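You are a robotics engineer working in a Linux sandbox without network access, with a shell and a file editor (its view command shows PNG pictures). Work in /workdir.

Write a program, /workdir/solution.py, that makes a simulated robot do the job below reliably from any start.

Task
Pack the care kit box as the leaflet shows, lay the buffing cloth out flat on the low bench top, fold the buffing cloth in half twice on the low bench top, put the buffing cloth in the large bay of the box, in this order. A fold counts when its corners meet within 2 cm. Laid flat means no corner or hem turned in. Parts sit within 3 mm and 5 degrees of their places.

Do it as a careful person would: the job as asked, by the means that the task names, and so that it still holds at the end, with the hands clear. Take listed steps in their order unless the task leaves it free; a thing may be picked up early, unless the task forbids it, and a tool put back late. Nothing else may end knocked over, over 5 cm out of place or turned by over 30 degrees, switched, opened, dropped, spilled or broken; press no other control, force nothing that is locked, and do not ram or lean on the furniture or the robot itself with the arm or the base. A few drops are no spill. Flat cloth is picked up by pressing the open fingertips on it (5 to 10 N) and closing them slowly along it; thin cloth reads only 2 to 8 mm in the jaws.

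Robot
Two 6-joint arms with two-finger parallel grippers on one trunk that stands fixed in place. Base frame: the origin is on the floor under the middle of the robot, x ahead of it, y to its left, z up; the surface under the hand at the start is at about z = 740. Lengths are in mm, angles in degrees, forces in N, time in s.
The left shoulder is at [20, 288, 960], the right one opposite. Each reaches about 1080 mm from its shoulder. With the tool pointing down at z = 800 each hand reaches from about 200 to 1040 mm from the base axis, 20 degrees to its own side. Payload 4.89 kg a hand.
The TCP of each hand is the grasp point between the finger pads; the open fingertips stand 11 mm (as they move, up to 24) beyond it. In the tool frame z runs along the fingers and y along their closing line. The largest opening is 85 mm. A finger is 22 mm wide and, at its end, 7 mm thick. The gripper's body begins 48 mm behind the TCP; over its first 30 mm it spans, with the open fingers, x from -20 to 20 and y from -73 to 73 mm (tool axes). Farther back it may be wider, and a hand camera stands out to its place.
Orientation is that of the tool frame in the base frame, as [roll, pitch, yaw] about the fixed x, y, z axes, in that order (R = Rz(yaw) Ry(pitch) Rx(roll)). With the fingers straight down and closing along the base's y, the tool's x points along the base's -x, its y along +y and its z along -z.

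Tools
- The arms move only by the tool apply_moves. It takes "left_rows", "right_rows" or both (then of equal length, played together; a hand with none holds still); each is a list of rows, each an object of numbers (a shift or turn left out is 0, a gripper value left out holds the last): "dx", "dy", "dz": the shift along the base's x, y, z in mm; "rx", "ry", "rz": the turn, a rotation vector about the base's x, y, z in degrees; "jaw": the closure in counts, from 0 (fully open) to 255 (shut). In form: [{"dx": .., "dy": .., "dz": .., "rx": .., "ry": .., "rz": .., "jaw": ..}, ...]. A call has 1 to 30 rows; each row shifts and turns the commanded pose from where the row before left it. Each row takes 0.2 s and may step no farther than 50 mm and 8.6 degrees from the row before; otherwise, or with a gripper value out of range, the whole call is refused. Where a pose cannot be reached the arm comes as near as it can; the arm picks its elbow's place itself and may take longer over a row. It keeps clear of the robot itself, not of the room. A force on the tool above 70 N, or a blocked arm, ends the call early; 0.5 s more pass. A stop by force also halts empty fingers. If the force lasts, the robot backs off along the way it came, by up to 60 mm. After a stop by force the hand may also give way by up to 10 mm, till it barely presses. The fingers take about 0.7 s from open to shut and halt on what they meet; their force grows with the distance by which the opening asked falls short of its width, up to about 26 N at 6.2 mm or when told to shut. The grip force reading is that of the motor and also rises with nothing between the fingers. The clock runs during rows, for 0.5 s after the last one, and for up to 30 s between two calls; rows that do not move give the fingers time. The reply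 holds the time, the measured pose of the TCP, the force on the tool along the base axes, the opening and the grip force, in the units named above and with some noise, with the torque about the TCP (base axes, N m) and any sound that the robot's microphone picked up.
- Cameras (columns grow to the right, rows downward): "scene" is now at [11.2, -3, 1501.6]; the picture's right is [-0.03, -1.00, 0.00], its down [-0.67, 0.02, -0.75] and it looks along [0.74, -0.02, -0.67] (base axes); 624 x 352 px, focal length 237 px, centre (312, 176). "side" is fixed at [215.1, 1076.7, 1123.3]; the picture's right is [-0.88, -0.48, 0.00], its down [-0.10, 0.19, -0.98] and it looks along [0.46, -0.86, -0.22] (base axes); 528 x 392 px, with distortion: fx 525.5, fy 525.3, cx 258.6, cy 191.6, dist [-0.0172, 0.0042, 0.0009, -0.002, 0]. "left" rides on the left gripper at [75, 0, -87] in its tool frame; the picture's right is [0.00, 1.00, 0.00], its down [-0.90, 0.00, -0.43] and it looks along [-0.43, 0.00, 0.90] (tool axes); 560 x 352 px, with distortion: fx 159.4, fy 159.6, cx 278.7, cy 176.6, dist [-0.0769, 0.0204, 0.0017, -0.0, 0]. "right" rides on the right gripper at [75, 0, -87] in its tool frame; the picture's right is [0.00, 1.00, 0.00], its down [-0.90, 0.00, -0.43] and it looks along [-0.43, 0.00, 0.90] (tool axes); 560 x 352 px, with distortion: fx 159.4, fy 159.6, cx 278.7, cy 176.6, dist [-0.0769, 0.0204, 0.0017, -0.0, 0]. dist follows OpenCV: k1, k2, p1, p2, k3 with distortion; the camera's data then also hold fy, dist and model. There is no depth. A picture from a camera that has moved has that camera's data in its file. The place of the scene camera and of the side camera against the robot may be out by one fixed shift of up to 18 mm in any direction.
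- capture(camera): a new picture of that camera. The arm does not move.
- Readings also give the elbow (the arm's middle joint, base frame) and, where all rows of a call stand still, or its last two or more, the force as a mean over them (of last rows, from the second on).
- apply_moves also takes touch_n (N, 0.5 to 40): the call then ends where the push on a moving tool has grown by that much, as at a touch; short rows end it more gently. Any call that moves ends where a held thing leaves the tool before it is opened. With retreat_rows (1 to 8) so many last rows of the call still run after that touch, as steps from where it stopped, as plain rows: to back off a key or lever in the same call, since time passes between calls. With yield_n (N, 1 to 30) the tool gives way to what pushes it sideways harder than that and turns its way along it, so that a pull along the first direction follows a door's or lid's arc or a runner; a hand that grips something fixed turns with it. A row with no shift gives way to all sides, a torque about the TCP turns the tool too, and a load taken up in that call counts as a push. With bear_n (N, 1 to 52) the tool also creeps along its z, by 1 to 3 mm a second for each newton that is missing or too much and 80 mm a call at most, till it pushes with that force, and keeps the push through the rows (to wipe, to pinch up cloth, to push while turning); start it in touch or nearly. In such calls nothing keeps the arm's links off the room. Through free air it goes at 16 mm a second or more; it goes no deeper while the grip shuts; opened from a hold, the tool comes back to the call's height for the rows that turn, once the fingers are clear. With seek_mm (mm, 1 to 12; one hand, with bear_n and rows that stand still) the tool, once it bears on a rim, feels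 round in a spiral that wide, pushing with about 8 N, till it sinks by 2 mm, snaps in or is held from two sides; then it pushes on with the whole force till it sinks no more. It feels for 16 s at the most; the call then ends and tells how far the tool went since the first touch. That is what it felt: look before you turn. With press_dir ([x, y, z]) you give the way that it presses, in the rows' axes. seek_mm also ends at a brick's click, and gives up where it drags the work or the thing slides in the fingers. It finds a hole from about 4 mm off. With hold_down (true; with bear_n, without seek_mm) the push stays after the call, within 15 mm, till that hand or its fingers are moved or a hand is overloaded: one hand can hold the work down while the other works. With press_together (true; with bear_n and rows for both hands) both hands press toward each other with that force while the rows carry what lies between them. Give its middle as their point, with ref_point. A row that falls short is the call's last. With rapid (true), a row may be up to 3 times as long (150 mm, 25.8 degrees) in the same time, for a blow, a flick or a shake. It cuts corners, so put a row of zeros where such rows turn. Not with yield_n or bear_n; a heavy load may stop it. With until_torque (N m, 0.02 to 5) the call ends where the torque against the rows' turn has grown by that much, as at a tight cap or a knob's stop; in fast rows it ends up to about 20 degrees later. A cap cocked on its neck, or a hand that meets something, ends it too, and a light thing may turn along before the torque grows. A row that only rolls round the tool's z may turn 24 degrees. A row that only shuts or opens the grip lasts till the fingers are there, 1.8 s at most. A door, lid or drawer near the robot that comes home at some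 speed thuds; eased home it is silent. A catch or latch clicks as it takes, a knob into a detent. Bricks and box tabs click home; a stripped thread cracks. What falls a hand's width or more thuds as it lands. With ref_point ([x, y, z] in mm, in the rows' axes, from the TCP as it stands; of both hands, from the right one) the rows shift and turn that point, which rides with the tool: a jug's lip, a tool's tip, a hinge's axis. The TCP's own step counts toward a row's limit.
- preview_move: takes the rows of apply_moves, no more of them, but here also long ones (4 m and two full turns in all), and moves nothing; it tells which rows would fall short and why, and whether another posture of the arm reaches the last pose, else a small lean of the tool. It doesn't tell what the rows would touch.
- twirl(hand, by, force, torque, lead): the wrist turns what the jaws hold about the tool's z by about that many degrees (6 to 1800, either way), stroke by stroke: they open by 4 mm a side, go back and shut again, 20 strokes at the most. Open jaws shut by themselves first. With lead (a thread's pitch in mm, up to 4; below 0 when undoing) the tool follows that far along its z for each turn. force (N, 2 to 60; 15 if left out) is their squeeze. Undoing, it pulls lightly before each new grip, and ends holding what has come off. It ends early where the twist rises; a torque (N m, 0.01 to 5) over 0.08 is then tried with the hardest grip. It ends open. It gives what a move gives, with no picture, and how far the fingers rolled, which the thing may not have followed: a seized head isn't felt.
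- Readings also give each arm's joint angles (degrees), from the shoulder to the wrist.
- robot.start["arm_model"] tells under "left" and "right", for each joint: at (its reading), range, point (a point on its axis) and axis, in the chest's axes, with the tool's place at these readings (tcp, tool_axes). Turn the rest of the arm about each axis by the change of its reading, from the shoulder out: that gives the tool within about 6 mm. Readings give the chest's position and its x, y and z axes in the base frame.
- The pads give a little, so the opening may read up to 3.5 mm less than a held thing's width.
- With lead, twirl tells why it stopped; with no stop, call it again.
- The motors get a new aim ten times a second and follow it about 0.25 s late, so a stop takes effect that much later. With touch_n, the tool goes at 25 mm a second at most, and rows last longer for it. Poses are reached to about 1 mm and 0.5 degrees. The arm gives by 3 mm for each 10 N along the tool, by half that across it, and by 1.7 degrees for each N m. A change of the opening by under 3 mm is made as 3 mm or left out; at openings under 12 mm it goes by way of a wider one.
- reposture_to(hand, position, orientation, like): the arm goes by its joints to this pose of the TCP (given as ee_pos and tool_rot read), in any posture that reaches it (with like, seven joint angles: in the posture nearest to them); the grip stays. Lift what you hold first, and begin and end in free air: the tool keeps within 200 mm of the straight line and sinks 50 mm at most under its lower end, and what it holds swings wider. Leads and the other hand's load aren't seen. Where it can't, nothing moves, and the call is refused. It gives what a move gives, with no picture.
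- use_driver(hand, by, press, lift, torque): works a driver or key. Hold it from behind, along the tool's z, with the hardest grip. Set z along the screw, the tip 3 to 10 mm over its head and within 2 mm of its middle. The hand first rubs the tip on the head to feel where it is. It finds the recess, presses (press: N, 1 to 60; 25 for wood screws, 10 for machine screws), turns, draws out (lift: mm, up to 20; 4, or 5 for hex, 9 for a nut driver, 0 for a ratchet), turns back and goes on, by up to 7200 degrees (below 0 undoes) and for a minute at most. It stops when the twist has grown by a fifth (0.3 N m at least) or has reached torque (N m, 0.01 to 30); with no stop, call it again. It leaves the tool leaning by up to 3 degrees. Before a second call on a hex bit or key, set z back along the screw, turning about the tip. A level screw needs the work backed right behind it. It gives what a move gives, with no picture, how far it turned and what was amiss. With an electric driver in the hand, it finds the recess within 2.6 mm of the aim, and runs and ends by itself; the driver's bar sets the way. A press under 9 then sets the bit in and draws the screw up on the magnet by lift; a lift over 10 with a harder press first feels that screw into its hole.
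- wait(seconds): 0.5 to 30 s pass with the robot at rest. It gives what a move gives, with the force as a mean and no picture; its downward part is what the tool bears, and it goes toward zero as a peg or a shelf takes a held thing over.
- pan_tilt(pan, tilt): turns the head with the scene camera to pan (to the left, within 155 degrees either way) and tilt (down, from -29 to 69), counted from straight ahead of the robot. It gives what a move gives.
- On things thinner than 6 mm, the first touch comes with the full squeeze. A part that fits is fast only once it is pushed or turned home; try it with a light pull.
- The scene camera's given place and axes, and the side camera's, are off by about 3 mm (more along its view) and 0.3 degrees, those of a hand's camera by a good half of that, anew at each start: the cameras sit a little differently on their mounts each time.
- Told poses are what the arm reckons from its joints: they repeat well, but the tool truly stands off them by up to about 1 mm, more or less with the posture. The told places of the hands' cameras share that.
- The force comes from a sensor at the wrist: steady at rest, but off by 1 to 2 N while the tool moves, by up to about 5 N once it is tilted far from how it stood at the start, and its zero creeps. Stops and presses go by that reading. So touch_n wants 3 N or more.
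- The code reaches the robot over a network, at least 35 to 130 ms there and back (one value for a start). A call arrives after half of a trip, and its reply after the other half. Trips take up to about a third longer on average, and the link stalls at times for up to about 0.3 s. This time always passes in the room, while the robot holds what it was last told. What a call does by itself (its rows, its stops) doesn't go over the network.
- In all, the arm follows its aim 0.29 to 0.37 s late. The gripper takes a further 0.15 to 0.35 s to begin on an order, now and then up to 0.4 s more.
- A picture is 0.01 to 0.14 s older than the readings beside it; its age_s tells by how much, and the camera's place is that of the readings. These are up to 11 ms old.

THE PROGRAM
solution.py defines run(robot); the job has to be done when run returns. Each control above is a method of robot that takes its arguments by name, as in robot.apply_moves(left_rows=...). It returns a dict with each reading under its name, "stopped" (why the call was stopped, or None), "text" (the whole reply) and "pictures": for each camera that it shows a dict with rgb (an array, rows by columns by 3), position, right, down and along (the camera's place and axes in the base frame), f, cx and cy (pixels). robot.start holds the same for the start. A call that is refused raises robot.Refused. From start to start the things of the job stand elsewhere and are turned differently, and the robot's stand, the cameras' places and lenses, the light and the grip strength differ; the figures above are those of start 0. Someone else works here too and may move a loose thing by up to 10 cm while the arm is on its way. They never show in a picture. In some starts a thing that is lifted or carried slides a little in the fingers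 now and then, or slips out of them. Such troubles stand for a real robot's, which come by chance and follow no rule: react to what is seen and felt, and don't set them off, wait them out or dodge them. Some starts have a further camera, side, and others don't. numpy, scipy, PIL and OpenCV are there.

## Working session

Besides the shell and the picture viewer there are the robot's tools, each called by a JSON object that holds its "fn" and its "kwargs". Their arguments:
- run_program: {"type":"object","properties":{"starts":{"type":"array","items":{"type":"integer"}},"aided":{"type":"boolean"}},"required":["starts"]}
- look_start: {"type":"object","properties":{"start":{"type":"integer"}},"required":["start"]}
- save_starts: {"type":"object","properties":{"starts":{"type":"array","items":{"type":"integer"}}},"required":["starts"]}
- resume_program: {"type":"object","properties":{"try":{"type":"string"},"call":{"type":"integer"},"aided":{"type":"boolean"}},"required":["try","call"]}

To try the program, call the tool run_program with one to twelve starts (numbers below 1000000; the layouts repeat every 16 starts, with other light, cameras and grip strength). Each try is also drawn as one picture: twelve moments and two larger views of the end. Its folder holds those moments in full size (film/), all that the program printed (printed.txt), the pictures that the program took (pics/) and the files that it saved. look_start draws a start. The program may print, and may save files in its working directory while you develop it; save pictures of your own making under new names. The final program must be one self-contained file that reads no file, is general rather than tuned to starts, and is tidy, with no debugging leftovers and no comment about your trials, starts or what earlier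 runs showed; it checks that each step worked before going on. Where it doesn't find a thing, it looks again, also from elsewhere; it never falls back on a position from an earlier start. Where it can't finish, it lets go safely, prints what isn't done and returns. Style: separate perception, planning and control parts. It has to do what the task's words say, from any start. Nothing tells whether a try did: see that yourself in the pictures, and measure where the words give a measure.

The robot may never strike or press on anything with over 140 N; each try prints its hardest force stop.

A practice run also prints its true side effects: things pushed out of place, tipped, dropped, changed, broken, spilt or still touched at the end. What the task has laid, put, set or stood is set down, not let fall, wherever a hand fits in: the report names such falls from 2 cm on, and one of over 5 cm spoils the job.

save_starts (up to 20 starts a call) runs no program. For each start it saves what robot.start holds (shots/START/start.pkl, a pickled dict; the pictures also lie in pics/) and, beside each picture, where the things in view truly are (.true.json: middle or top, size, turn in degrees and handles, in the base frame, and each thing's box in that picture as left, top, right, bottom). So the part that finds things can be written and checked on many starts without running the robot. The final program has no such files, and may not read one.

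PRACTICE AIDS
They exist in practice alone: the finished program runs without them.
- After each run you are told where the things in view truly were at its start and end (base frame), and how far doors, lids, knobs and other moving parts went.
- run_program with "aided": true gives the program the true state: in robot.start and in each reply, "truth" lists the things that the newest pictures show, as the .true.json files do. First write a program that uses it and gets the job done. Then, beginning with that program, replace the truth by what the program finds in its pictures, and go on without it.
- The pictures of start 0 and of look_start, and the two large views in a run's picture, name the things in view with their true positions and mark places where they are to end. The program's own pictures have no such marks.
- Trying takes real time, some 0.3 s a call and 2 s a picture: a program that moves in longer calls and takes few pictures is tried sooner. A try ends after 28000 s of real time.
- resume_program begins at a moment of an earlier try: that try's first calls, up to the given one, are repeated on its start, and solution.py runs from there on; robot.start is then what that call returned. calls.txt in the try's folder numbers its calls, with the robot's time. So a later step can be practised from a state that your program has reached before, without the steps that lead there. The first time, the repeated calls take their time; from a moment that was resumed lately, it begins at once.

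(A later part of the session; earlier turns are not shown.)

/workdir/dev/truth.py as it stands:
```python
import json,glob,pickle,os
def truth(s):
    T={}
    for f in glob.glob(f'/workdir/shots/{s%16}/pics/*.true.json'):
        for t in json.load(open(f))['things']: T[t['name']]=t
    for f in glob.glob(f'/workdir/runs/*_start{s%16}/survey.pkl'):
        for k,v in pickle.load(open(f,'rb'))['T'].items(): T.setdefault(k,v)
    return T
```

```bash
cd /workdir; cat dev/p00_head.py dev/p40_ctl.py dev/p42_eyes.py
```

```text
"""Packs the care kit box, then spreads the buffing cloth, folds it twice and lays it in the large bay."""
import contextlib
import functools
import heapq
import itertools
import math
from dataclasses import dataclass

import cv2
import numpy as np
from scipy import ndimage, optimize, spatial
from scipy.spatial.transform import Rotation

# ======================================================================================
# Geometry (mm, degrees, base frame)
# ======================================================================================
HANDS = ("left", "right")
X, Y, Z = np.eye(3)
DOWN = np.diag([-1.0, 1.0, -1.0])       # fingers straight down, camera on the robot's side


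class Failed(Exception):
    """A step could not be done."""


def vec(*values):
    return np.array(values, float)


def unit(v):
    v = np.asarray(v, float)
    return v / max(np.linalg.norm(v), 1e-12)


def norm(v):
    return float(np.linalg.norm(v))


def at_height(p, z):
    return vec(p[0], p[1], z)


def heading(degrees):
    return vec(math.cos(math.radians(degrees)), math.sin(math.radians(degrees)), 0)


def bearing(v):
    return math.degrees(math.atan2(v[1], v[0]))


def wrap(degrees, period=360.0):
    return (degrees + period / 2) % period - period / 2


def turn(rotvec):
    return cv2.Rodrigues(np.radians(np.asarray(rotvec, float)))[0]


def turn_of(matrix):
    return np.degrees(Rotation.from_matrix(matrix).as_rotvec())


def angle_between(a, b):
    return math.degrees(math.acos(np.clip(unit(a) @ unit(b), -1, 1)))


def frame_from(z, y):
    """Rotation whose z axis is z and whose y axis is as near to y as it can be."""
    z = unit(z)
    y = unit(y - (y @ z) * z)
    return np.column_stack([np.cross(y, z), y, z])


@dataclass
class Pose:
    p: np.ndarray
    R: np.ndarray

    def __matmul__(self, other):
        return Pose(self.p + self.R @ other.p, self.R @ other.R)

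    def inverse(self):
        return Pose(-self.R.T @ self.p, self.R.T)

    def to_world(self, points):
        return np.asarray(points, float) @ self.R.T + self.p

    def to_local(self, points):
        return (np.asarray(points, float) - self.p) @ self.R

    def shifted(self, shift):
        return Pose(self.p + shift, self.R)

    def raised(self, height):
        return self.shifted(height * Z)

    def backed(self, distance):
        return self.shifted(-distance * self.R[:, 2])

    def toward(self, other, share):
        return Pose(self.p + share * (other.p - self.p), turn(share * turn_of(other.R @ self.R.T)) @ self.R)


def tool_down(p, yaw=0.0, lean=None):
    """Tool pose with the fingers down, turned by yaw; lean tips the fingers that way, by its length in degrees."""
    R = turn(yaw * Z) @ DOWN
    if lean is not None:
        R = turn(np.cross(lean, Z)) @ R
    return Pose(np.asarray(p, float), R)



# ======================================================================================
# Control: moving the arms
# ======================================================================================
ROW_KEYS = ("dx", "dy", "dz", "rx", "ry", "rz")


def jaw_counts(opening):
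    return int(round(np.clip((85 - opening) * 2.95, 0, 255))) if opening > 0 else 255


class Body:
    """The robot's two arms."""
    ROW_MM, ROW_DEG, ROWS_PER_CALL = 45.0, 8.0, 29

    def __init__(self, robot):
        self.robot = robot
        self.reading = robot.start
        self.arms = {hand: Kinematics(robot.start, hand) for hand in HANDS}
        self.aims = {hand: self.pose(hand) for hand in HANDS}       # the commanded poses, which the rows add to

    def pose(self, hand):
        angles = self.reading[hand + "_tool_rot"]
        return Pose(vec(*self.reading[hand + "_ee_pos"]), Rotation.from_euler("xyz", angles, degrees=True).as_matrix())

    def joints(self, hand):
        return np.array(self.reading[hand + "_joint angles"], float)[Kinematics.ACTIVE]

    def force(self, hand):
        return vec(*self.reading.get(hand + "_mean force", self.reading[hand + "_ft_force"]))

    def opening(self, hand):
        return self.reading[hand + "_opening"]

    def squeeze(self, hand):
        return self.reading[hand + "_finger_force"]

    def holds(self, hand):
        return self.squeeze(hand) > 3 and self.opening(hand) > 0.7

    def send(self, rows, **options):
        """Plays rows ({hand: list}); returns why they stopped early, or None."""
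        self.reading = self.robot.apply_moves(**{hand + "_rows": r for hand, r in rows.items()}, **options)
        for hand in rows:
            aim, now = self.aims[hand], self.pose(hand)
            for row in rows[hand]:
                change = vec(*(row.get(key, 0) for key in ROW_KEYS))
                aim = Pose(aim.p + change[:3], turn(change[3:]) @ aim.R)
            on_track = norm(now.p - aim.p) < 1.3 and norm(turn_of(now.R @ aim.R.T)) < 0.6
            self.aims[hand] = aim if on_track and not self.reading["stopped"] else now
        return self.reading["stopped"]

    def wait(self, seconds=0.5):
        self.reading = self.robot.wait(seconds=seconds)

    def _leg(self, hand, start, first, goal):
        """The poses between two as a function of the share done, turning the way the wrist can; and the turn's size."""
        arm = self.arms[hand]
        last = arm.solve(goal)
        if first is None or last is None or abs(last[5] - first[5]) < 100:
            return (lambda share: start.toward(goal, share)), norm(turn_of(goal.R @ start.R.T)), last
        before, after = (turn_of(pose.R @ arm.forward(joints)[0].R.T) for pose, joints in ((start, first), (goal, last)))

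        def between(share):
            R = turn(before + share * (after - before)) @ arm.forward(first + share * (last - first))[0].R
            return Pose(start.p + share * (goal.p - start.p), R)
        marks = [between(share).R for share in np.linspace(0, 1, 13)]
        return between, 12 * max(norm(turn_of(b @ a.T)) for a, b in zip(marks, marks[1:])), last

    def rows(self, paths, step):
        """Rows that take each hand through its poses ({hand: list}, of equal length), together."""
        rows = {hand: [] for hand in paths}
        now = {hand: self.aims[hand] for hand in paths}
        joints = {hand: self.joints(hand) for hand in paths}
        for goals in zip(*paths.values()):
            legs, count = {}, 1
            for hand, goal in zip(paths, goals):
                legs[hand], angle, joints[hand] = self._leg(hand, now[hand], joints[hand], goal)
                count = max(count, math.ceil(norm(goal.p - now[hand].p) / step), math.ceil(angle / self.ROW_DEG))
            for hand in paths:
                for share in np.arange(1, count + 1) / count:
                    pose = legs[hand](share)
                    change = np.r_[pose.p - now[hand].p, turn_of(pose.R @ now[hand].R.T)]
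                    rows[hand].append(dict(zip(ROW_KEYS, map(float, change))))
                    now[hand] = pose
        return rows

    def follow(self, paths, step=ROW_MM, jaw=None, **options):
        """Moves the hands through their poses; returns why they stopped early, or None."""
        rows = self.rows(paths, step)
        for hand in rows:
            if jaw is not None:
                rows[hand][0]["jaw"] = jaw_counts(jaw)
            rows[hand].append({})
        for first in range(0, len(next(iter(rows.values()))), self.ROWS_PER_CALL):
            stopped = self.send({hand: r[first:first + self.ROWS_PER_CALL] for hand, r in rows.items()}, **options)
            if stopped:
                return stopped
        return None

    def go(self, paths, **options):
        """Like follow, in free air: the hands have to arrive."""
        if self.follow(paths, **options):
            raise Failed("a hand was stopped on its way")
        for hand, path in paths.items():
            if not self.is_at(hand, path[-1]):
                self.follow({hand: path[-1:]})
            if not self.is_at(hand, path[-1]):
                raise Failed(f"the {hand} hand did not get to its place")

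    def move(self, hand, *poses, **options):
        self.go({hand: list(poses)}, **options)

    def is_at(self, hand, goal):
        now = self.pose(hand)
        return norm(now.p - goal.p) < 6 and norm(turn_of(goal.R @ now.R.T)) < 3

    def plumb(self, hand, distance):
        """The pose straight under the commanded one."""
        return self.aims[hand].raised(-distance)

    def touch(self, hand, goal, force=4.0, step=ROW_MM):
        """Moves toward a pose; tells whether the hand met something on the way."""
        return bool(self.follow({hand: [goal]}, step=step, touch_n=force))

    def set_jaw(self, hand, opening):
        self.send({hand: [{"jaw": jaw_counts(opening)}, {}]})
        return self.opening(hand)

    def let_go(self, hand):
        """Lowers whatever the hand holds till it rests, opens the fingers and draws back."""
        now = self.pose(hand)
        if self.holds(hand):
            self.touch(hand, Pose(at_height(now.p, BENCH_Z), now.R), 4)
        self.set_jaw(hand, min(self.opening(hand) + 12, 85))
        if self.pose(hand).p[2] < CLEAR_Z:
            self.follow({hand: way_in(self.pose(hand), CLEAR_Z)[1::-1]})


# ======================================================================================
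# Control: looking
# ======================================================================================
LOOK_Z = CLEAR_Z - 10 - CAMERA[2]
PARKED = {"left": tool_down((470, 470, 980)), "right": tool_down((470, -540, 980))}


class Eyes:
    """Takes the hands' cameras where they are needed and keeps the scene up to date."""

    def __init__(self, body, scene):
        self.body, self.scene = body, scene
        self.mounts = {hand: None for hand in HANDS}

    def view(self, hand):
        picture = self.body.robot.capture(camera=hand)["pictures"][hand]
        return View(picture, self.mounts[hand], self.body.pose(hand), self.body.opening(hand))

    def travel(self, hand, goal, **options):
        """Takes an empty hand up, over everything and to a pose that is clear of everything."""
        now = self.body.pose(hand)
        rise = [now.raised(CLEAR_Z - now.p[2])] if now.p[2] < CLEAR_Z - 5 else []
        self.body.move(hand, *rise, goal, **options)

    def park(self, hand):
        if not self.body.is_at(hand, PARKED[hand]):
            self.travel(hand, PARKED[hand])

    def look(self, hand, eye, target, **options):
        self.travel(hand, viewpoint(self.body.arms[hand], self.body.pose(hand), vec(*eye), vec(*target), **options), jaw=85)
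        return self.view(hand)

    def calibrate(self, hand):
        """Finds how the hand's camera sits by looking at the empty box with the wrist turned several ways."""
        middle, views = self.scene.places[BOX].p, []
        for shift, yaws in ((-50, (-60, -75, -90)), (0, (0, 15, -15)), (60, (0, 15, -15)), (0, (90, 75, 105))):
            views.append(self.look(hand, at_height(middle + shift * Y, LOOK_Z), middle, yaws=yaws))
        if not self.scene.find_box(views[1:3], around(middle, 130)):
            return False
        self.mounts[hand] = fit_mount(views, on_bench(self.scene.places[BOX]))
        if self.mounts[hand] is None:
            return False
        for view in views:
            view.remount(self.mounts[hand])
        self.scene.front = find_front_edge(views) or self.scene.front
        return self.scene.front is not None and self.scene.refit_box(views, self.scene.places[BOX]) and self.scene.orient_box(views)

    def find_box(self, hand):
        """Looks for the box at its last place, then all over the hand's side of the bench."""
        if BOX in self.scene.places:
            box = self.scene.places[BOX]
            view = self.look(hand, at_height(box.p, LOOK_Z + 50), box.p)
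            if self.scene.refit_box([view], box) or self.scene.find_box([view], around(box.p, 130)):
                return
        views = []
        for x, y in ((780, 130), (740, 0), (740, 300), (860, 130)):
            views.append(self.look(hand, (x, y, 1080), (x + 30, y, BENCH_Z)))
            if len(views) > 1 and self.scene.find_box(views, ((640, -150), (1050, 420))):
                return
        raise Failed("the box wasn't found")

    def survey(self, parts):
        """Finds the job board, the cloth and these parts, looking over more of the bench for those that are missing."""
        front, views, missing = self.scene.front, [], list(parts)
        for part in parts:
            self.scene.places.pop(part, None)
        for rows, region in (((-130, -380, -620), ((front, -800), (front + 500, -230))), ((80, -250, -500), ((front, -820), (front + 520, 260)))):
            stops = [(front + 110, y, 20) for y in rows] + [(front + 250, y, 90) for y in rows[:0:-1]]
            views += [self.look("right", (x, y, 1030), (x + ahead, y, BENCH_Z)) for x, y, ahead in stops]
            self.scene.find_board(views, ((front + 100, -720), (front + 330, -330)))
            self.scene.cloth = cloth_footprint(views, front)
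            missing = [part for part in sorted(missing, key=lambda part: -len(part.skin)) if not self.scene.find_part(part, views, region)]
            if not missing:
                return
        if parts[0] in missing:
            raise Failed(f"the {parts[0].name} wasn't found")

    def inspect(self, part):
        """Looks at a part from two sides; tells whether it is near its last place. Its neighbours are checked too."""
        pose = self.scene.places[part]
        lengthwise = pose.R[:, 2] if part in WELLS else pose.R[:, 0]
        across = unit(np.cross(Z, lengthwise)) if abs(lengthwise[2]) < 0.8 else Y
        spread = 120 if part is TIN and tilt_of(pose) < 50 else 70
        eyes = [at_height(pose.p + side * spread * across, LOOK_Z) for side in (1, -1)]
        eyes.sort(key=lambda eye: norm(eye - self.body.pose("right").to_world(CAMERA)))
        views = [self.look("right", eye, pose.p) for eye in eyes]
        for other in PARTS:
            if other is not part and other in self.scene.places and other not in self.scene.packed and self.scene.has_gone(other, views):
                self.scene.find_part(other, views, around(self.scene.places[other].p, 130))
        return views if self.scene.find_part(part, views, around(pose.p, 130)) else None

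    def locate(self, part):
        """Close views of a part, whose place in the scene is then exact."""
        for _ in range(3):
            if part in self.scene.places:
                last = self.scene.places[part].p
                views = self.inspect(part) if self.body.arms["right"].reaches(tool_down(at_height(last - 150 * X, CLEAR_Z))) else None
                if views and norm(self.scene.places[part].p - last) < 30:
                    return views
                if views:
                    continue
            self.survey([part] + [other for other in PARTS if other is not part and other not in self.scene.packed])
        raise Failed(f"the {part.name} wasn't found")
```

```bash
cd /workdir; cat dev/p44_pack.py dev/p20_scene.py
```

```text
# ======================================================================================
# Control: packing the rigid parts
# ======================================================================================
TRIES = ((0, 0), (0, 0.7), (0, -0.7), (0.7, 0), (-0.7, 0), (0, 0), (1.5, 0), (-1.5, 0))     # offsets from a seat as seen
JIGGLE = ((1, 0), (0, 1), (-1, 0), (-1, 0), (0, -1), (0, -1), (1, 0), (1, 0), (0, 1), (-1, 0))


class Packer:
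    """The left hand slides the box; the right one fetches the parts and fits them in."""

    def __init__(self, body, eyes, scene):
        self.body, self.eyes, self.scene = body, eyes, scene
        self.work_y = None
        self.held = None        # the pose of the carried part in the frame of the tool that holds it

    def slide_box(self, y):
        """Slides the box to this y near the front edge, its small bay toward the robot."""
        self.work_y, goal = y, box_goal(self.scene, y)
        for _ in range(5):
            self.eyes.find_box("left")
            if is_at_work(self.scene, y):
                return
            tools = plan_box_drag(self.body.arms["left"], self.scene, goal)
            self.eyes.travel("left", way_in(tools[0], CLEAR_Z - 40)[0], jaw=36)
            self.body.move("left", tools[0].raised(25))
            if not self.body.touch("left", tools[0], 8) and 6 < self.body.set_jaw("left", 0) < 12:
                if not self.body.follow({"left": tools[1:]}, step=22):
                    self.scene.put_box(goal)
            self.body.set_jaw("left", 36)
            self.body.follow({"left": [self.body.pose("left").raised(70)]})
        raise Failed("the box could not be moved to its working place")

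    def pack(self, part):
        may_fit, trouble = True, None
        for _ in range(10):
            try:
                views = self.eyes.locate(part)
                kind, pick = plan_move(self.body.arms["right"], self.scene, part, may_fit)
                self.take(part, pick, views)
                may_fit = True
                if kind == "hand over":
                    self.hand_over(part, pick.hold)
                    self.put_aside("left", part)
                    self.eyes.park("left")
                elif kind == "set":
                    self.set_down("right", part, pick.goal)
                elif not self.fit_in(part, pick.goal):
                    raise Failed(f"the {part.name} would not go in")
                elif self.press_home(part):
                    self.scene.places[part] = self.scene.seat(part)
                    self.scene.packed.append(part)
                    return
                else:
                    may_fit = False
                    self.eyes.find_box("right")
            except Failed as failure:
                trouble = failure
                self.recover(part)
        raise Failed(f"the {part.name} is not in its place ({trouble})")

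    def recover(self, part):
        """Empties the hands and makes sure of the box."""
        if self.held is not None and self.body.holds("right"):
            with contextlib.suppress(Failed):
                self.put_aside("right", part)
        for hand in HANDS:
            self.body.let_go(hand)
        self.held = None
        self.eyes.park("left")
        self.eyes.find_box("right")
        if not is_at_work(self.scene, self.work_y, 2.5):
            self.eyes.park("right")
            self.slide_box(self.work_y)
            self.eyes.park("left")

    def take(self, part, pick, views):
        """Grips a part, after a last look from over it."""
        planned = self.scene.places[part]
        above, near, _ = way_in(pick.tool, CLEAR_Z)
        self.eyes.travel("right", above, jaw=pick.opening)
        self.body.move("right", near.raised(min(35, above.p[2] - near.p[2])))
        view = self.eyes.view("right")
        if any(self.scene.has_gone(p, [view]) for p in PARTS if p in self.scene.places and norm(self.scene.places[p].p - planned.p) < 120):
            raise Failed(f"the {part.name} or a neighbour has moved")
        pose = fit_edges(part, views + [view], planned, (2, 2, 2, 3, 3, 3), self.scene.solids(without=part)).pose
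        tool = pose @ planned.inverse() @ pick.tool
        self.body.move("right", tool.backed(APPROACH))
        if self.body.touch("right", tool, 6) and norm(self.body.pose("right").p - tool.p) > 3:
            self.body.follow({"right": [tool.backed(APPROACH)]})
            raise Failed(f"the hand met something at the {part.name}")
        if not -3.6 < self.body.set_jaw("right", 0) - pick.hold.width < 2.5:
            raise Failed(f"the {part.name} is not in the fingers")
        held = self.body.pose("right").inverse() @ pose
        self.held = Pose(held.p + (pick.hold.tool.inverse().p - held.p) * Y, held.R)
        del self.scene.places[part]

    def hanging(self, hand):
        return self.body.pose(hand) @ self.held

    def carry(self, hand, part, goal):
        """Carries the part, low over the things on the bench, till it hangs in this pose."""
        now, tool = self.body.aims[hand], goal @ self.held.inverse()
        tools = [now.toward(tool, share) for share in (0, 0.5, 1)]
        hang = max(t.p[2] - lowest_z(part, t.to_world(self.held.p), t.R @ self.held.R) for t in tools)
        height = self.scene.skyline(now.p, tool.p) + 15 + max(hang, 30)
        rise, over = (Pose(at_height(pose.p, max(height, pose.p[2])), pose.R) for pose in (now, tool))
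        self.body.move(hand, now.raised(min(15, rise.p[2] - now.p[2])), step=15)
        self.body.move(hand, rise, over, tool, step=35)

    def check_hold(self, hand, part, view):
        """Notes how the part sits in the fingers, where it may have slid."""
        if not self.body.holds(hand):
            raise Failed(f"the {part.name} slipped from the fingers")
        tool = self.body.pose(hand)
        steady = fit_edges(part, [view], tool @ self.held, (1.5, 1.5, 0.15, 0.15, 0.15, 0.4), (), tool.R)
        slid = best_fit(part, [view], tool @ self.held, (4, 0.5, 5, 0.3, 6, 0.3), (), tool.R)
        self.held = tool.inverse() @ (slid if slid.count > 1.3 * steady.count + 3 else steady).pose

    def set_down(self, hand, part, goal):
        self.carry(hand, part, goal.raised(25))
        self.check_hold(hand, part, self.eyes.view(hand))
        tool = goal @ self.held.inverse()
        self.body.move(hand, tool.raised(8))
        self.body.touch(hand, tool.raised(-8), 4)
        self.scene.places[part] = self.hanging(hand)
        self.release(hand)

    def put_aside(self, hand, part):
        hold = Hold(self.held.inverse(), self.body.opening(hand), 0)
        goal = placing(self.body.arms[hand], self.scene, part, hold, standing_spots(self.scene, part))
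        if goal is None:
            raise Failed(f"there is no room for the {part.name}")
        self.set_down(hand, part, goal)

    def release(self, hand):
        self.held = None
        self.body.set_jaw(hand, self.body.opening(hand) + 11)
        self.body.move(hand, *way_in(self.body.pose(hand), CLEAR_Z)[1::-1])

    def hand_over(self, part, hold):
        """Passes a slab from the right hand to the left, which then holds it by its upper edge."""
        pose, taking = plan_handover(self.scene, part, hold)
        self.carry("right", part, pose)
        self.check_hold("right", part, self.eyes.view("right"))
        tool = self.hanging("right") @ taking.tool
        self.eyes.travel("left", tool.backed(80), jaw=taking.width + 30)
        self.body.move("left", tool.backed(30))
        if self.body.touch("left", tool, 8) or not self.body.is_at("left", tool) or abs(self.body.set_jaw("left", 0) - taking.width) > 3.6:
            raise Failed(f"the left hand missed the {part.name}")
        self.body.set_jaw("right", hold.width + 20)
        self.body.move("right", self.body.pose("right").backed(70))
        self.eyes.park("right")
        self.held = taking.tool.inverse()
        if taking.tool.R[2, 2] > 0:
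            self.held = self.held @ Pose(np.zeros(3), turn(180 * X))

    def sight(self, part):
        """From one picture: the pose of the part in the hand, and its seat."""
        view = self.eyes.view("right")
        self.check_hold("right", part, view)
        hanging = [(part, self.hanging("right"))]
        box = self.scene.places[BOX]
        if not (self.scene.refit_box([view], box, hanging) or self.scene.find_box([view], around(box.p, 130), hanging)):
            raise Failed("the box is out of sight")
        return self.hanging("right"), self.scene.seat(part)

    def line_up(self, part, stance, height):
        """Brings the part in the hand to a pose (given against its seat), but this much higher, as nearly as the arm can."""
        for _ in range(4):
            hanging, seat = self.sight(part)
            wanted = (seat @ stance).raised(height)
            miss = np.abs(wanted.p - hanging.p)
            if miss[:2].max() < 0.6 and miss[2] < 1.5 and (part in WELLS or np.abs(turn_of(wanted.R @ hanging.R.T)).max() < 0.35):
                return
            tool = wanted @ self.held.inverse()
            if miss[:2].max() > 8:
                self.body.move("right", self.body.plumb("right", hanging.p[2] - wanted.p[2] - 20), tool.raised(20), step=20)
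            self.body.move("right", tool, step=20)

    def fit_in(self, part, goal):
        """Lowers a part into its seat and lets go; tells whether it went in. If not, it is still in the hand."""
        depth = RACK.depth if part in WELLS else BOX.depth
        stance, gripped = self.scene.seat(part).inverse() @ goal, self.held
        self.carry("right", part, goal.raised(depth + 25))
        self.sight(part)
        for along, across in TRIES[:3] if part in WELLS else TRIES:
            if norm(turn_of(self.held.R @ gripped.R.T)) > 5:
                return False
            self.line_up(part, stance.shifted(vec(along, across, 0)), depth + (8 if part in WELLS else 5))
            hover = self.body.pose("right").p[2]
            if self.lower(part, depth):
                self.scene.places[part] = self.scene.seat(part)
                self.release("right")
                return True
            self.body.move("right", self.body.plumb("right", self.body.pose("right").p[2] - hover), step=10)
        return False

    def lower(self, part, depth):
        """From just over the seat down to where the part is let go; tells whether it went in."""
        above = lambda: self.hanging("right").p[2] - self.scene.seat(part).p[2]
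        descend = lambda height, force: self.body.touch("right", self.body.plumb("right", above() - height), force, step=4)
        if descend(depth - 8, 3):
            rim = above()
            self.body.send({"right": [{"dz": -1.2}] + [{"dx": dx, "dy": dy} for dx, dy in JIGGLE] + [{}]})
            if descend(rim - 8, 4) and part in WELLS and above() > rim - 3:
                self.body.send({"right": [{}, {}]}, bear_n=7, seek_mm=3, press_dir=[0, 0, -1])
            if above() > rim - 5 and above() > depth - 6:
                return False
        tips = self.body.pose("right").to_world([(x, 0, fingertip(self.body.opening("right"))) for x in (-11, 11)])[:, 2].min()
        room = tips - (self.scene.seat(part).p[2] - part.height / 2 + depth) - 2
        lowest = -1.5 if part is DIVIDER else max(above() - room, -1.5)
        if above() > max(lowest, 0) + 1:
            descend(lowest, 6)
        return part in WELLS or above() < max(lowest, 0) + 8

    def press_home(self, part):
        """Presses a part down with the shut fingers; tells whether its top is as low as it should be, and it looks right."""
        seat = self.scene.seat(part)
        top = seat.to_world((RACK_BRIDGE if part is RACK else 0, 0, part.height / 2))
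        tool = tool_down(top + fingertip(0) * Z, min((-90, 90), key=lambda yaw: abs(yaw - bearing(-self.body.pose("right").R[:, 0]))))
        self.eyes.travel("right", Pose(at_height(tool.p, CLEAR_Z + 15), tool.R), jaw=0)
        view = self.eyes.view("right")
        self.scene.refit_box([view], self.scene.places[BOX], [(part, seat)])
        if norm(self.scene.seat(part).p - seat.p) > 8 or colour_match(part, [view], self.scene.seat(part), self.scene.solids(without=part)) < 0:
            return False
        tool = tool.shifted(self.scene.seat(part).p - seat.p)
        self.body.move("right", tool.raised(18))
        met = self.body.touch("right", tool.raised(-6), 7, step=4)
        height = self.body.pose("right").p[2] - tool.p[2]
        self.body.move("right", self.body.plumb("right", self.body.pose("right").p[2] - CLEAR_Z))
        return met and -4.5 < height < 2


# ======================================================================================
# Perception: what is known of the bench
# ======================================================================================
def level_pose(p, yaw):
    return Pose(np.asarray(p, float), turn(yaw * Z))


def on_bench(box):
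    return level_pose(at_height(box.p, BENCH_Z + BOX.half[2]), bearing(box.R[:, 0]))


def tilt_of(pose):
    return angle_between(pose.R[:, 2], Z)


def plain_pose(shape, pose):
    """Of the poses in which a symmetrical part looks the same, the one that is most nearly upright."""
    R = pose.R
    if shape is DIVIDER and (R[2, 2] if abs(R[2, 2]) > 0.7 else R[2, 1]) < 0 or shape is CORK and R[2, 2] < 0:
        R = R @ turn(180 * X)
    if isinstance(shape, Turned):
        R = frame_from(R[:, 2], np.cross(Z, R[:, 2]) if tilt_of(Pose(pose.p, R)) % 175 > 5 else Y)
    return Pose(pose.p, R)


def around(p, distance):
    return p[:2] - distance, p[:2] + distance


class Scene:
    """The last known places of the rigid things, the cloth's footprint and the bench's front edge."""

    def __init__(self):
        self.front = None
        self.places = {}
        self.packed = []
        self.cloth = np.zeros((0, 3))

    def solids(self, without=None):
        return [(shape, pose) for shape, pose in self.places.items() if shape not in (without, BOARD)]

    def seat(self, part):
        """Where a part belongs."""
        if part in WELLS:
            return self.places[RACK] @ Pose(vec(WELLS[part], 0, RACK.half[2] - RACK.depth + part.height / 2), np.eye(3))
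        along = SLOTS_Y if part is DIVIDER else SMALL_BAY_Y
        return self.places[BOX] @ level_pose((0, along, BOX.half[2] - BOX.depth + part.height / 2), 0)

    def put_box(self, pose):
        """Notes the box's place; what is packed goes with it."""
        for part in self.packed:
            self.places[part] = pose @ self.places[BOX].inverse() @ self.places[part]
        self.places[BOX] = pose

    def refit_box(self, views, guess, others=()):
        """Fits the box near a guess; tells whether it is there."""
        guess = on_bench(guess)
        inside = [(part, guess @ self.places[BOX].inverse() @ self.places[part]) for part in self.packed]
        fit = best_fit(BOX, views, guess, (4, 4, 0.15 if all(v.calibrated for v in views) else 2, 0.05, 0.05, 2), inside + list(others))
        if fit.support < 0.6 or fit.count < 40:
            return False
        self.put_box(fit.pose)
        return True

    def find_box(self, views, region, others=()):
        """Looks for the box within region; which way round it lies is taken from its last place."""
        rim = find_dark_rectangle(views, BOX.bay, BENCH_Z + BOX.height, region)
        if rim is None:
            return False
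        last = bearing(self.places[BOX].R[:, 0]) if BOX in self.places else 0.0
        return self.refit_box(views, level_pose(rim.p, last + wrap(bearing(rim.R[:, 0]) - last, 180)), others)

    def orient_box(self, views):
        """Tells the empty box's ends apart by its slots."""
        ways = [self.places[BOX], self.places[BOX] @ level_pose((0, 0, 0), 180)]
        darkness = [slot_darkness(views, way) for way in ways]
        self.places[BOX] = ways[int(np.argmax(darkness))]
        return abs(darkness[0] - darkness[1]) > 0.08

    def find_board(self, views, region):
        top = find_dark_rectangle(views, BOARD.size[:2] - 4, BENCH_Z + BOARD.height, region)
        if top is not None:
            self.places[BOARD] = level_pose(top.p - BOARD.half[2] * Z, 90 + wrap(bearing(top.R[:, 0]) - 90, 180))

    def refit_part(self, part, views, guesses):
        """Fits a part near the best of some guesses, either way round; tells whether it is there."""
        others, rated = self.solids(without=part), []
        for guess, R in itertools.product(guesses, [np.eye(3)] + {TIN: [turn(180 * X)], RACK: [turn(180 * Z)]}.get(part, [])):
            fit = best_fit(part, views, Pose(guess.p, guess.R @ R), (3, 3, 3, 6, 6, 6), others)
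            match = colour_match(part, views, fit.pose, others)
            if match > 0.3 and fit.support > 0.45:
                rated.append((0.5 * match + 2 * fit.support, fit.pose))
        if rated:
            self.places[part] = plain_pose(part, max(rated, key=lambda pair: pair[0])[1])
        return bool(rated)

    def find_part(self, part, views, region):
        (x0, y0), high = region
        guesses = search(part, views, ((max(x0, self.front - 15), y0), high), self.solids(without=part))
        if part in self.places:
            guesses.append(self.places[part])
        if region[1][1] > self.places[BOX].p[1] - BOX.half[0] and (part not in WELLS or RACK in self.packed):
            guesses.append(self.seat(part))
        return self.refit_part(part, views, guesses)

    def has_gone(self, part, views):
        """Whether the views show that a part is no longer at its last place."""
        return colour_match(part, views, self.places[part], self.solids(without=part), unseen=1.0) < -0.2

    def obstacles(self, middle, without=None, reach=220.0):
        """Points on all that stands near a place, and the room that a hand has to leave to each."""
        floor = bench_grid(around(middle, reach), 5).reshape(-1, 3)
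        ground = [floor[floor[:, 0] > self.front - 3]]
        things = [self.cloth + height * Z for height in (3, 15, 30, 42)]
        for shape, pose in self.places.items():
            if shape is BOARD:
                ground.append(pose.to_world(BOARD.skin[BOARD.normals[:, 2] >= 0]))
                things += [pose.to_world(HOLDER.skin + holder) for holder in HOLDERS]
            elif shape is BOX:
                things.append(pose.to_world(BOX.skin[(BOX.hollow_distance(BOX.skin) > 0) & (BOX.normals[:, 2] >= 0)]))
            elif shape is not without:
                things.append(pose.to_world(shape.skin))
        near = lambda points: points[(np.abs(points[:, :2] - middle[:2]) < reach).all(axis=1)]
        return near(np.concatenate(ground)), near(np.concatenate(things))

    def skyline(self, a, b, width=110.0):
        """The height of the tallest thing near the way from a to b."""
        _, things = self.obstacles((a + b) / 2, reach=norm(b - a) / 2 + width)
        way = (b - a)[:2]
        shares = np.clip((things[:, :2] - a[:2]) @ way / max(way @ way, 1.0), 0, 1)
        near = np.linalg.norm(things[:, :2] - a[:2] - shares[:, None] * way, axis=1) < width
        return float(things[near, 2].max(initial=BENCH_Z + BOARD.height))
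```

```bash
cd /workdir; grep -E '^(measure|look_again|stow)' runs/034_start0/log.txt | cut -c1-260; cat dev/x_dbg.py; cat dev/cshow.py; cat dev/lib.py
```

```text
look_again left exp [590 84] 135 f0.0 seen [596 100] 130 f0.3 TRUE [597 98 737] [875 78 741] [889 -194 741] [595 -195 736] top 751 open 0.98 (0.0s)
look_again right exp [590 -194] -135 f0.0 seen [592 -196] -135 f0.0 TRUE [597 98 737] [875 78 741] [889 -194 741] [595 -195 736] top 751 open 0.98 (0.0s)
look_again left exp [590 92] 135 f0.0 seen [591 93] 138 f1.0 TRUE [883 103 748] [594 89 743] [594 -199 737] [891 -190 745] top 748 open 0.98 (0.0s)
look_again right exp [590 -202] -135 f0.0 seen [593 -201] -132 f0.3 TRUE [883 103 748] [594 89 743] [594 -199 737] [891 -190 745] top 748 open 0.98 (0.0s)
look_again left exp [881 93] 45 f0.0 seen [885 102] 48 f0.4 TRUE [883 102 748] [835 95 786] [837 -199 788] [890 -191 745] top 790 open 0.50 (0.0s)
look_again right exp [883 -201] -45 f0.0 seen [891 -190] -39 f0.2 TRUE [883 102 748] [835 95 786] [837 -199 788] [890 -191 745] top 790 open 0.50 (0.0s)
measure [814.1 -46.2 744.5] yaw 1.36 tilt 0.0 size [143.7 293.7] GAPS [7 8 287 287 294 294] TRUE [888 103 741] [881 103 742] [894 -184 742] [890 -191 743] top 754 open 0.51 (0.2s)
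look_again right exp [590 -167] -135 f0.0 seen [592 -174] -135 f0.4 TRUE [891 -163 741] [890 -156 742] [599 -172 739] [594 -169 738] top 754 open 0.50 (0.0s)
look_again right exp [882 -174] -45 f0.0 seen [890 -165] -50 f0.6 TRUE [891 -163 741] [890 -156 742] [835 -173 783] [834 -169 787] top 788 open 0.27 (0.0s)
measure [815.6 -93.2 744.5] yaw 2.74 tilt 0.0 size [144.7 145.4] GAPS [8 9 11 12 19 20] TRUE [891 -163 741] [892 -155 741] [888 -162 749] [885 -156 759] top 770 open 0.26 (0.4s)
stow t=318 GAPS [3 7 7 11 11 11] TRUE [741 223 747] [752 220 747] [742 218 752] [743 221 753] top 771 open 0.27 (0.5s)
# ---- development logging (not in the final program)
import time, pickle, traceback
LOG=open('log.txt','w'); CTX={'truth':{}, 'n':0, 'views':[]}
def log(*a): print(*a,file=LOG,flush=True)
def rr(v,n=1): return '['+' '.join('%.*f'%(n,x) for x in v)+']'
def ps(P): return rr(P.p)+' yaw %.2f tilt %.1f'%(bearing(P.R[:,0]),tilt_of(P))
TN={'divider':'box divider','rack':'well rack','bottle':'board oil bottle','tin':'beeswax tin','applicator':'wax applicator','cork':'sanding cork','box':'care kit box'}
def tr(shape):
    t=CTX['truth'].get(TN.get(shape.name)); return 'TRUE %s y%d t%d'%(rr(t['centre'],0),t['yaw'],t['tilt']) if t else ''
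class Spy:
    def __init__(s,r): s.r=r; s.start=r.start; s.Refused=r.Refused
    def __getattr__(s,k):
        f=getattr(s.r,k)
        def g(**o):
            L=f(**o); CTX['n']+=1
            for t in L.get('truth') or []: CTX['truth'][t['name']]=t
            if k=='apply_moves':
                H=[h for h in HANDS if h+'_rows' in o]; oo={a:b for a,b in o.items() if 'rows' not in a}
                log('   .',CTX['n'],L['time_s'],*['%s%s o%.1f/%.0f F%s'%(h[0],rr(L[h+'_ee_pos']),L[h+'_opening'],L[h+'_finger_force'],rr(L.get(h+'_mean force',L[h+'_ft_force']))) +(' T'+rr(L[h+'_ft_torque'],2) if L['stopped'] else '') for h in H],oo or '',(L['stopped'] or '')[:90],*[l[:100] for l in L['text'].split('\n') if 'sound' in l or 'first touch' in l or 'short' in l])
            return L
        return g
def spy(owner,name,say=None):
    f=getattr(owner,name) if not isinstance(owner,dict) else owner[name]
    def g(*a,**k):
        t0=time.process_time()
        try: r=f(*a,**k)
        except Failed as e: log('!!',name,'FAILED',e); raise
        log(name,say(r,*a,**k) if say else '','(%.1fs)'%(time.process_time()-t0)); return r
    if isinstance(owner,dict): owner[name]=g
    else: setattr(owner,name,g)
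from dataclasses import astuple
_view=Eyes.view
def view(self,hand):
    pic=self.body.robot.capture(camera=hand)['pictures'][hand]; v=View(pic,self.mounts[hand],self.body.pose(hand),self.body.opening(hand)); v.n=CTX['n']
    pickle.dump(dict(n=v.n,pic=pic,hand=hand,mount=self.mounts[hand] and astuple(self.mounts[hand]),tool=astuple(self.body.pose(hand)),opening=self.body.opening(hand),truth=dict(CTX['truth']),front=self.scene.front,places={s.name:astuple(p) for s,p in self.scene.places.items()},packed=[p.name for p in self.scene.packed]),open('views.pkl','ab')); log('   view',v.n,hand,rr(v.camera.p,0)); return v
Eyes.view=view
_best=best_fit
def best_fit(shape,views,*a,**k):
    f=_best(shape,views,*a,**k); CTX['fit']='sup %.2f/%d'%(f.support,f.count); return f
spy(Eyes,'calibrate',lambda r,s,h:'%s %s %s front %s'%(h,r,s.mounts[h] and rr(s.mounts[h].p)+rr(turn_of(s.mounts[h].R),2),s.scene.front))
spy(Scene,'refit_box',lambda r,s,V,*a,**k:'%s %s %s %s'%(r,CTX['fit'],ps(s.places[BOX]) if r else '',tr(BOX)))
spy(Scene,'refit_part',lambda r,s,p,V,g:'%s %s %s %s %s'%(p.name,[v.n for v in V],CTX['fit'],ps(s.places[p])+' col %.2f'%colour_match(p,V,s.places[p],s.solids(p)) if r else 'NO '+ps(g[0]),tr(p)))
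spy(globals(),'plan_move',lambda r,a,s,p,m:'%s %s tool %s z%s x%s open %.0f hold %s goal %s'%(p.name,r[0],rr(r[1].tool.p),rr(r[1].tool.R[:,2],2),rr(r[1].tool.R[:,0],2),r[1].opening,rr(r[1].hold.tool.p),r[1].goal and ps(r[1].goal)))
hs=lambda P:rr(P.p,2)+rr(turn_of(P.R@DOWN if abs(P.R[0,0]+1)<1 else P.R@np.diag([1.,-1,-1])),2)
spy(Packer,'take',lambda r,s,*a:hs(s.held)); spy(Packer,'check_hold',lambda r,s,*a:hs(s.held)+' '+CTX['fit'])
spy(Packer,'sight',lambda r,*a:'seat '+ps(r[1])+' rel '+rr(r[1].to_local(r[0].p),2)+' %.2f'%wrap(bearing(r[0].R[:,0])-bearing(r[1].R[:,0]),180)); spy(Packer,'lower',lambda r,s,p,d:'%s %s off %s'%(p.name,r,rr(s.scene.seat(p).to_local(s.hanging('right').p),2)))
spy(Packer,'press_home',lambda r,s,p:'%s %s %s %s'%(p.name,r,ps(s.scene.seat(p)),tr(p))); spy(Packer,'pack',lambda r,s,p:p.name+' DONE t=%.0f'%s.body.reading['time_s']); spy(Packer,'set_down'); spy(Packer,'hand_over'); spy(Packer,'fit_in',lambda r,*a:r); spy(Eyes,'locate'); spy(Packer,'slide_box')
_run=run
def run(robot):
    try: _run(Spy(robot))
    except Exception: log(traceback.format_exc()); print('CRASH',traceback.format_exc().strip().split('\n')[-1])
# cshow.py out cols run[:from[:to]] ... : top views of the cloth pictures taken from high up
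exec(open('/workdir/dev/lib.py').read())
def show(v,reg,k=2.2,lab=''):
    O=Outline([v],reg); C=O.corners()
    G=bench_grid(reg,k,CLOTH_Z)[::-1,::-1]
    im=np.ascontiguousarray(v.sample(v.rgb,v.project(G))[...,::-1]).clip(0,255).astype('u1')
    px=lambda p:(int((G[0,0,1]-p[1])/k+.5),int((G[0,0,0]-p[0])/k+.5))
    for c in C:
        if c.flaw<3: cv2.putText(im,'%.1f'%c.flaw,px(c.p+25*c.out+20*Y-5*X),0,.35,(200,0,0),1)
    t=v.e['truth'].get('buffing cloth')
    if t:
        for i,c in enumerate(t['own_corners']): cv2.circle(im,px(c),2,(0,0,255),-1)
    cv2.putText(im,lab,(2,12),0,.4,(0,0,0),1); return im
if __name__=='__main__':
  ims=[]
  for a in sys.argv[3:]:
    r,*rg=a.split(':'); V=loadviews(r); lo=int(rg[0]) if rg else 0; hi=int(rg[1]) if len(rg)>1 else 9999; last=-9
    for n,v in V.items():
        if lo<=n<=hi and v.camera.p[2]>1020 and v.camera.p[1]<60 and v.e['places'].get('box',[[0,0]])[0][1]>250:
            if n-last>3: f=v.e['front']; ims.append(show(v,((f-30,-370),(f+430,210)),lab='%s %d %s'%(r[9:],n,v.e['hand'][0])))
            last=n
  save(sys.argv[1],ims,int(sys.argv[2]))
import glob,pickle,sys,os,json
sys.path.insert(0,'/workdir/dev')
for f in sorted(glob.glob('/workdir/dev/p[0-9]*.py')): exec(compile(open(f).read(),f,'exec'),globals())
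from top import grid
from truth import truth
NAMES={'box divider':DIVIDER,'well rack':RACK,'board oil bottle':BOTTLE,'beeswax tin':TIN,'wax applicator':APPLICATOR,'sanding cork':CORK,'care kit box':BOX,'care kit job board':BOARD}
def rpose(r,h): return Pose(vec(*r[h+'_ee_pos']),Rotation.from_euler('xyz',r[h+'_tool_rot'],degrees=True).as_matrix())
def mkview(e,mount=None):
    h=e.get('cam','right'); return View(e['pic'],mount,rpose(e['reading'],h),e['reading'][h+'_opening'])
def tpose(t):
    c=vec(*t['centre'])
    if 'job board' in t['name']: c[2]=744.5
    return Pose(c,turn(t['yaw']*Z)@turn(-t['tilt']*X))
def survey(s):
    d=pickle.load(open(f'/workdir/runs/008_start{s}/survey.pkl','rb')); return d['D'],d['T']
SV=(1,2,3,4,5,8,10,11)
def crop(v,c,r=40,k=4,draw=()):
    u=np.rint(v.project(c)).astype(int); im=cv2.copyMakeBorder(v.rgb[...,::-1].astype('u1'),2*r,2*r,2*r,2*r,0); u=np.clip(u,-r,v.size+r-1)
    im=cv2.resize(im[u[1]+r:u[1]+3*r,u[0]+r:u[0]+3*r],None,fx=k,fy=k,interpolation=cv2.INTER_CUBIC)
    for pts,col in draw:
        for q in np.reshape(pts,(-1,2)): cv2.circle(im,tuple(np.rint(((q-u+r+.5)*k-.5)*8).astype(int).tolist()),6,col,-1,cv2.LINE_AA,3)
    return im
def loadviews(run):
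    out={}; f=open(f'/workdir/runs/{run}/views.pkl','rb')
    while True:
        try: e=pickle.load(f)
        except EOFError: return out
        v=View(e['pic'],e['mount'] and Pose(*e['mount']),Pose(*e['tool']),e['opening']); v.e=e; v.tool=Pose(*e['tool']); out[e['n']]=v
SHAPES={s.name:s for s in (DIVIDER,RACK,BOTTLE,TIN,APPLICATOR,CORK,BOX,BOARD)}
def scene_of(v):
    sc=Scene(); sc.front=v.e['front']; sc.places={SHAPES[k]:Pose(*p) for k,p in v.e['places'].items()}; sc.packed=[SHAPES[k] for k in v.e['packed']]; return sc
def save(name,ims,cols=None):
    if isinstance(ims,list):
        cols=cols or len(ims); h=max(i.shape[0] for i in ims); w=max(i.shape[1] for i in ims)
        ims=[cv2.copyMakeBorder(i,0,h-i.shape[0],0,w-i.shape[1],0) for i in ims]
        while len(ims)%cols: ims.append(0*ims[0])
        ims=np.vstack([np.hstack(ims[i:i+cols]) for i in range(0,len(ims),cols)])
    cv2.imwrite('/tmp/'+name+'.png',ims)
bgr=lambda v: np.ascontiguousarray(v.rgb[...,::-1].astype('u1'))
```

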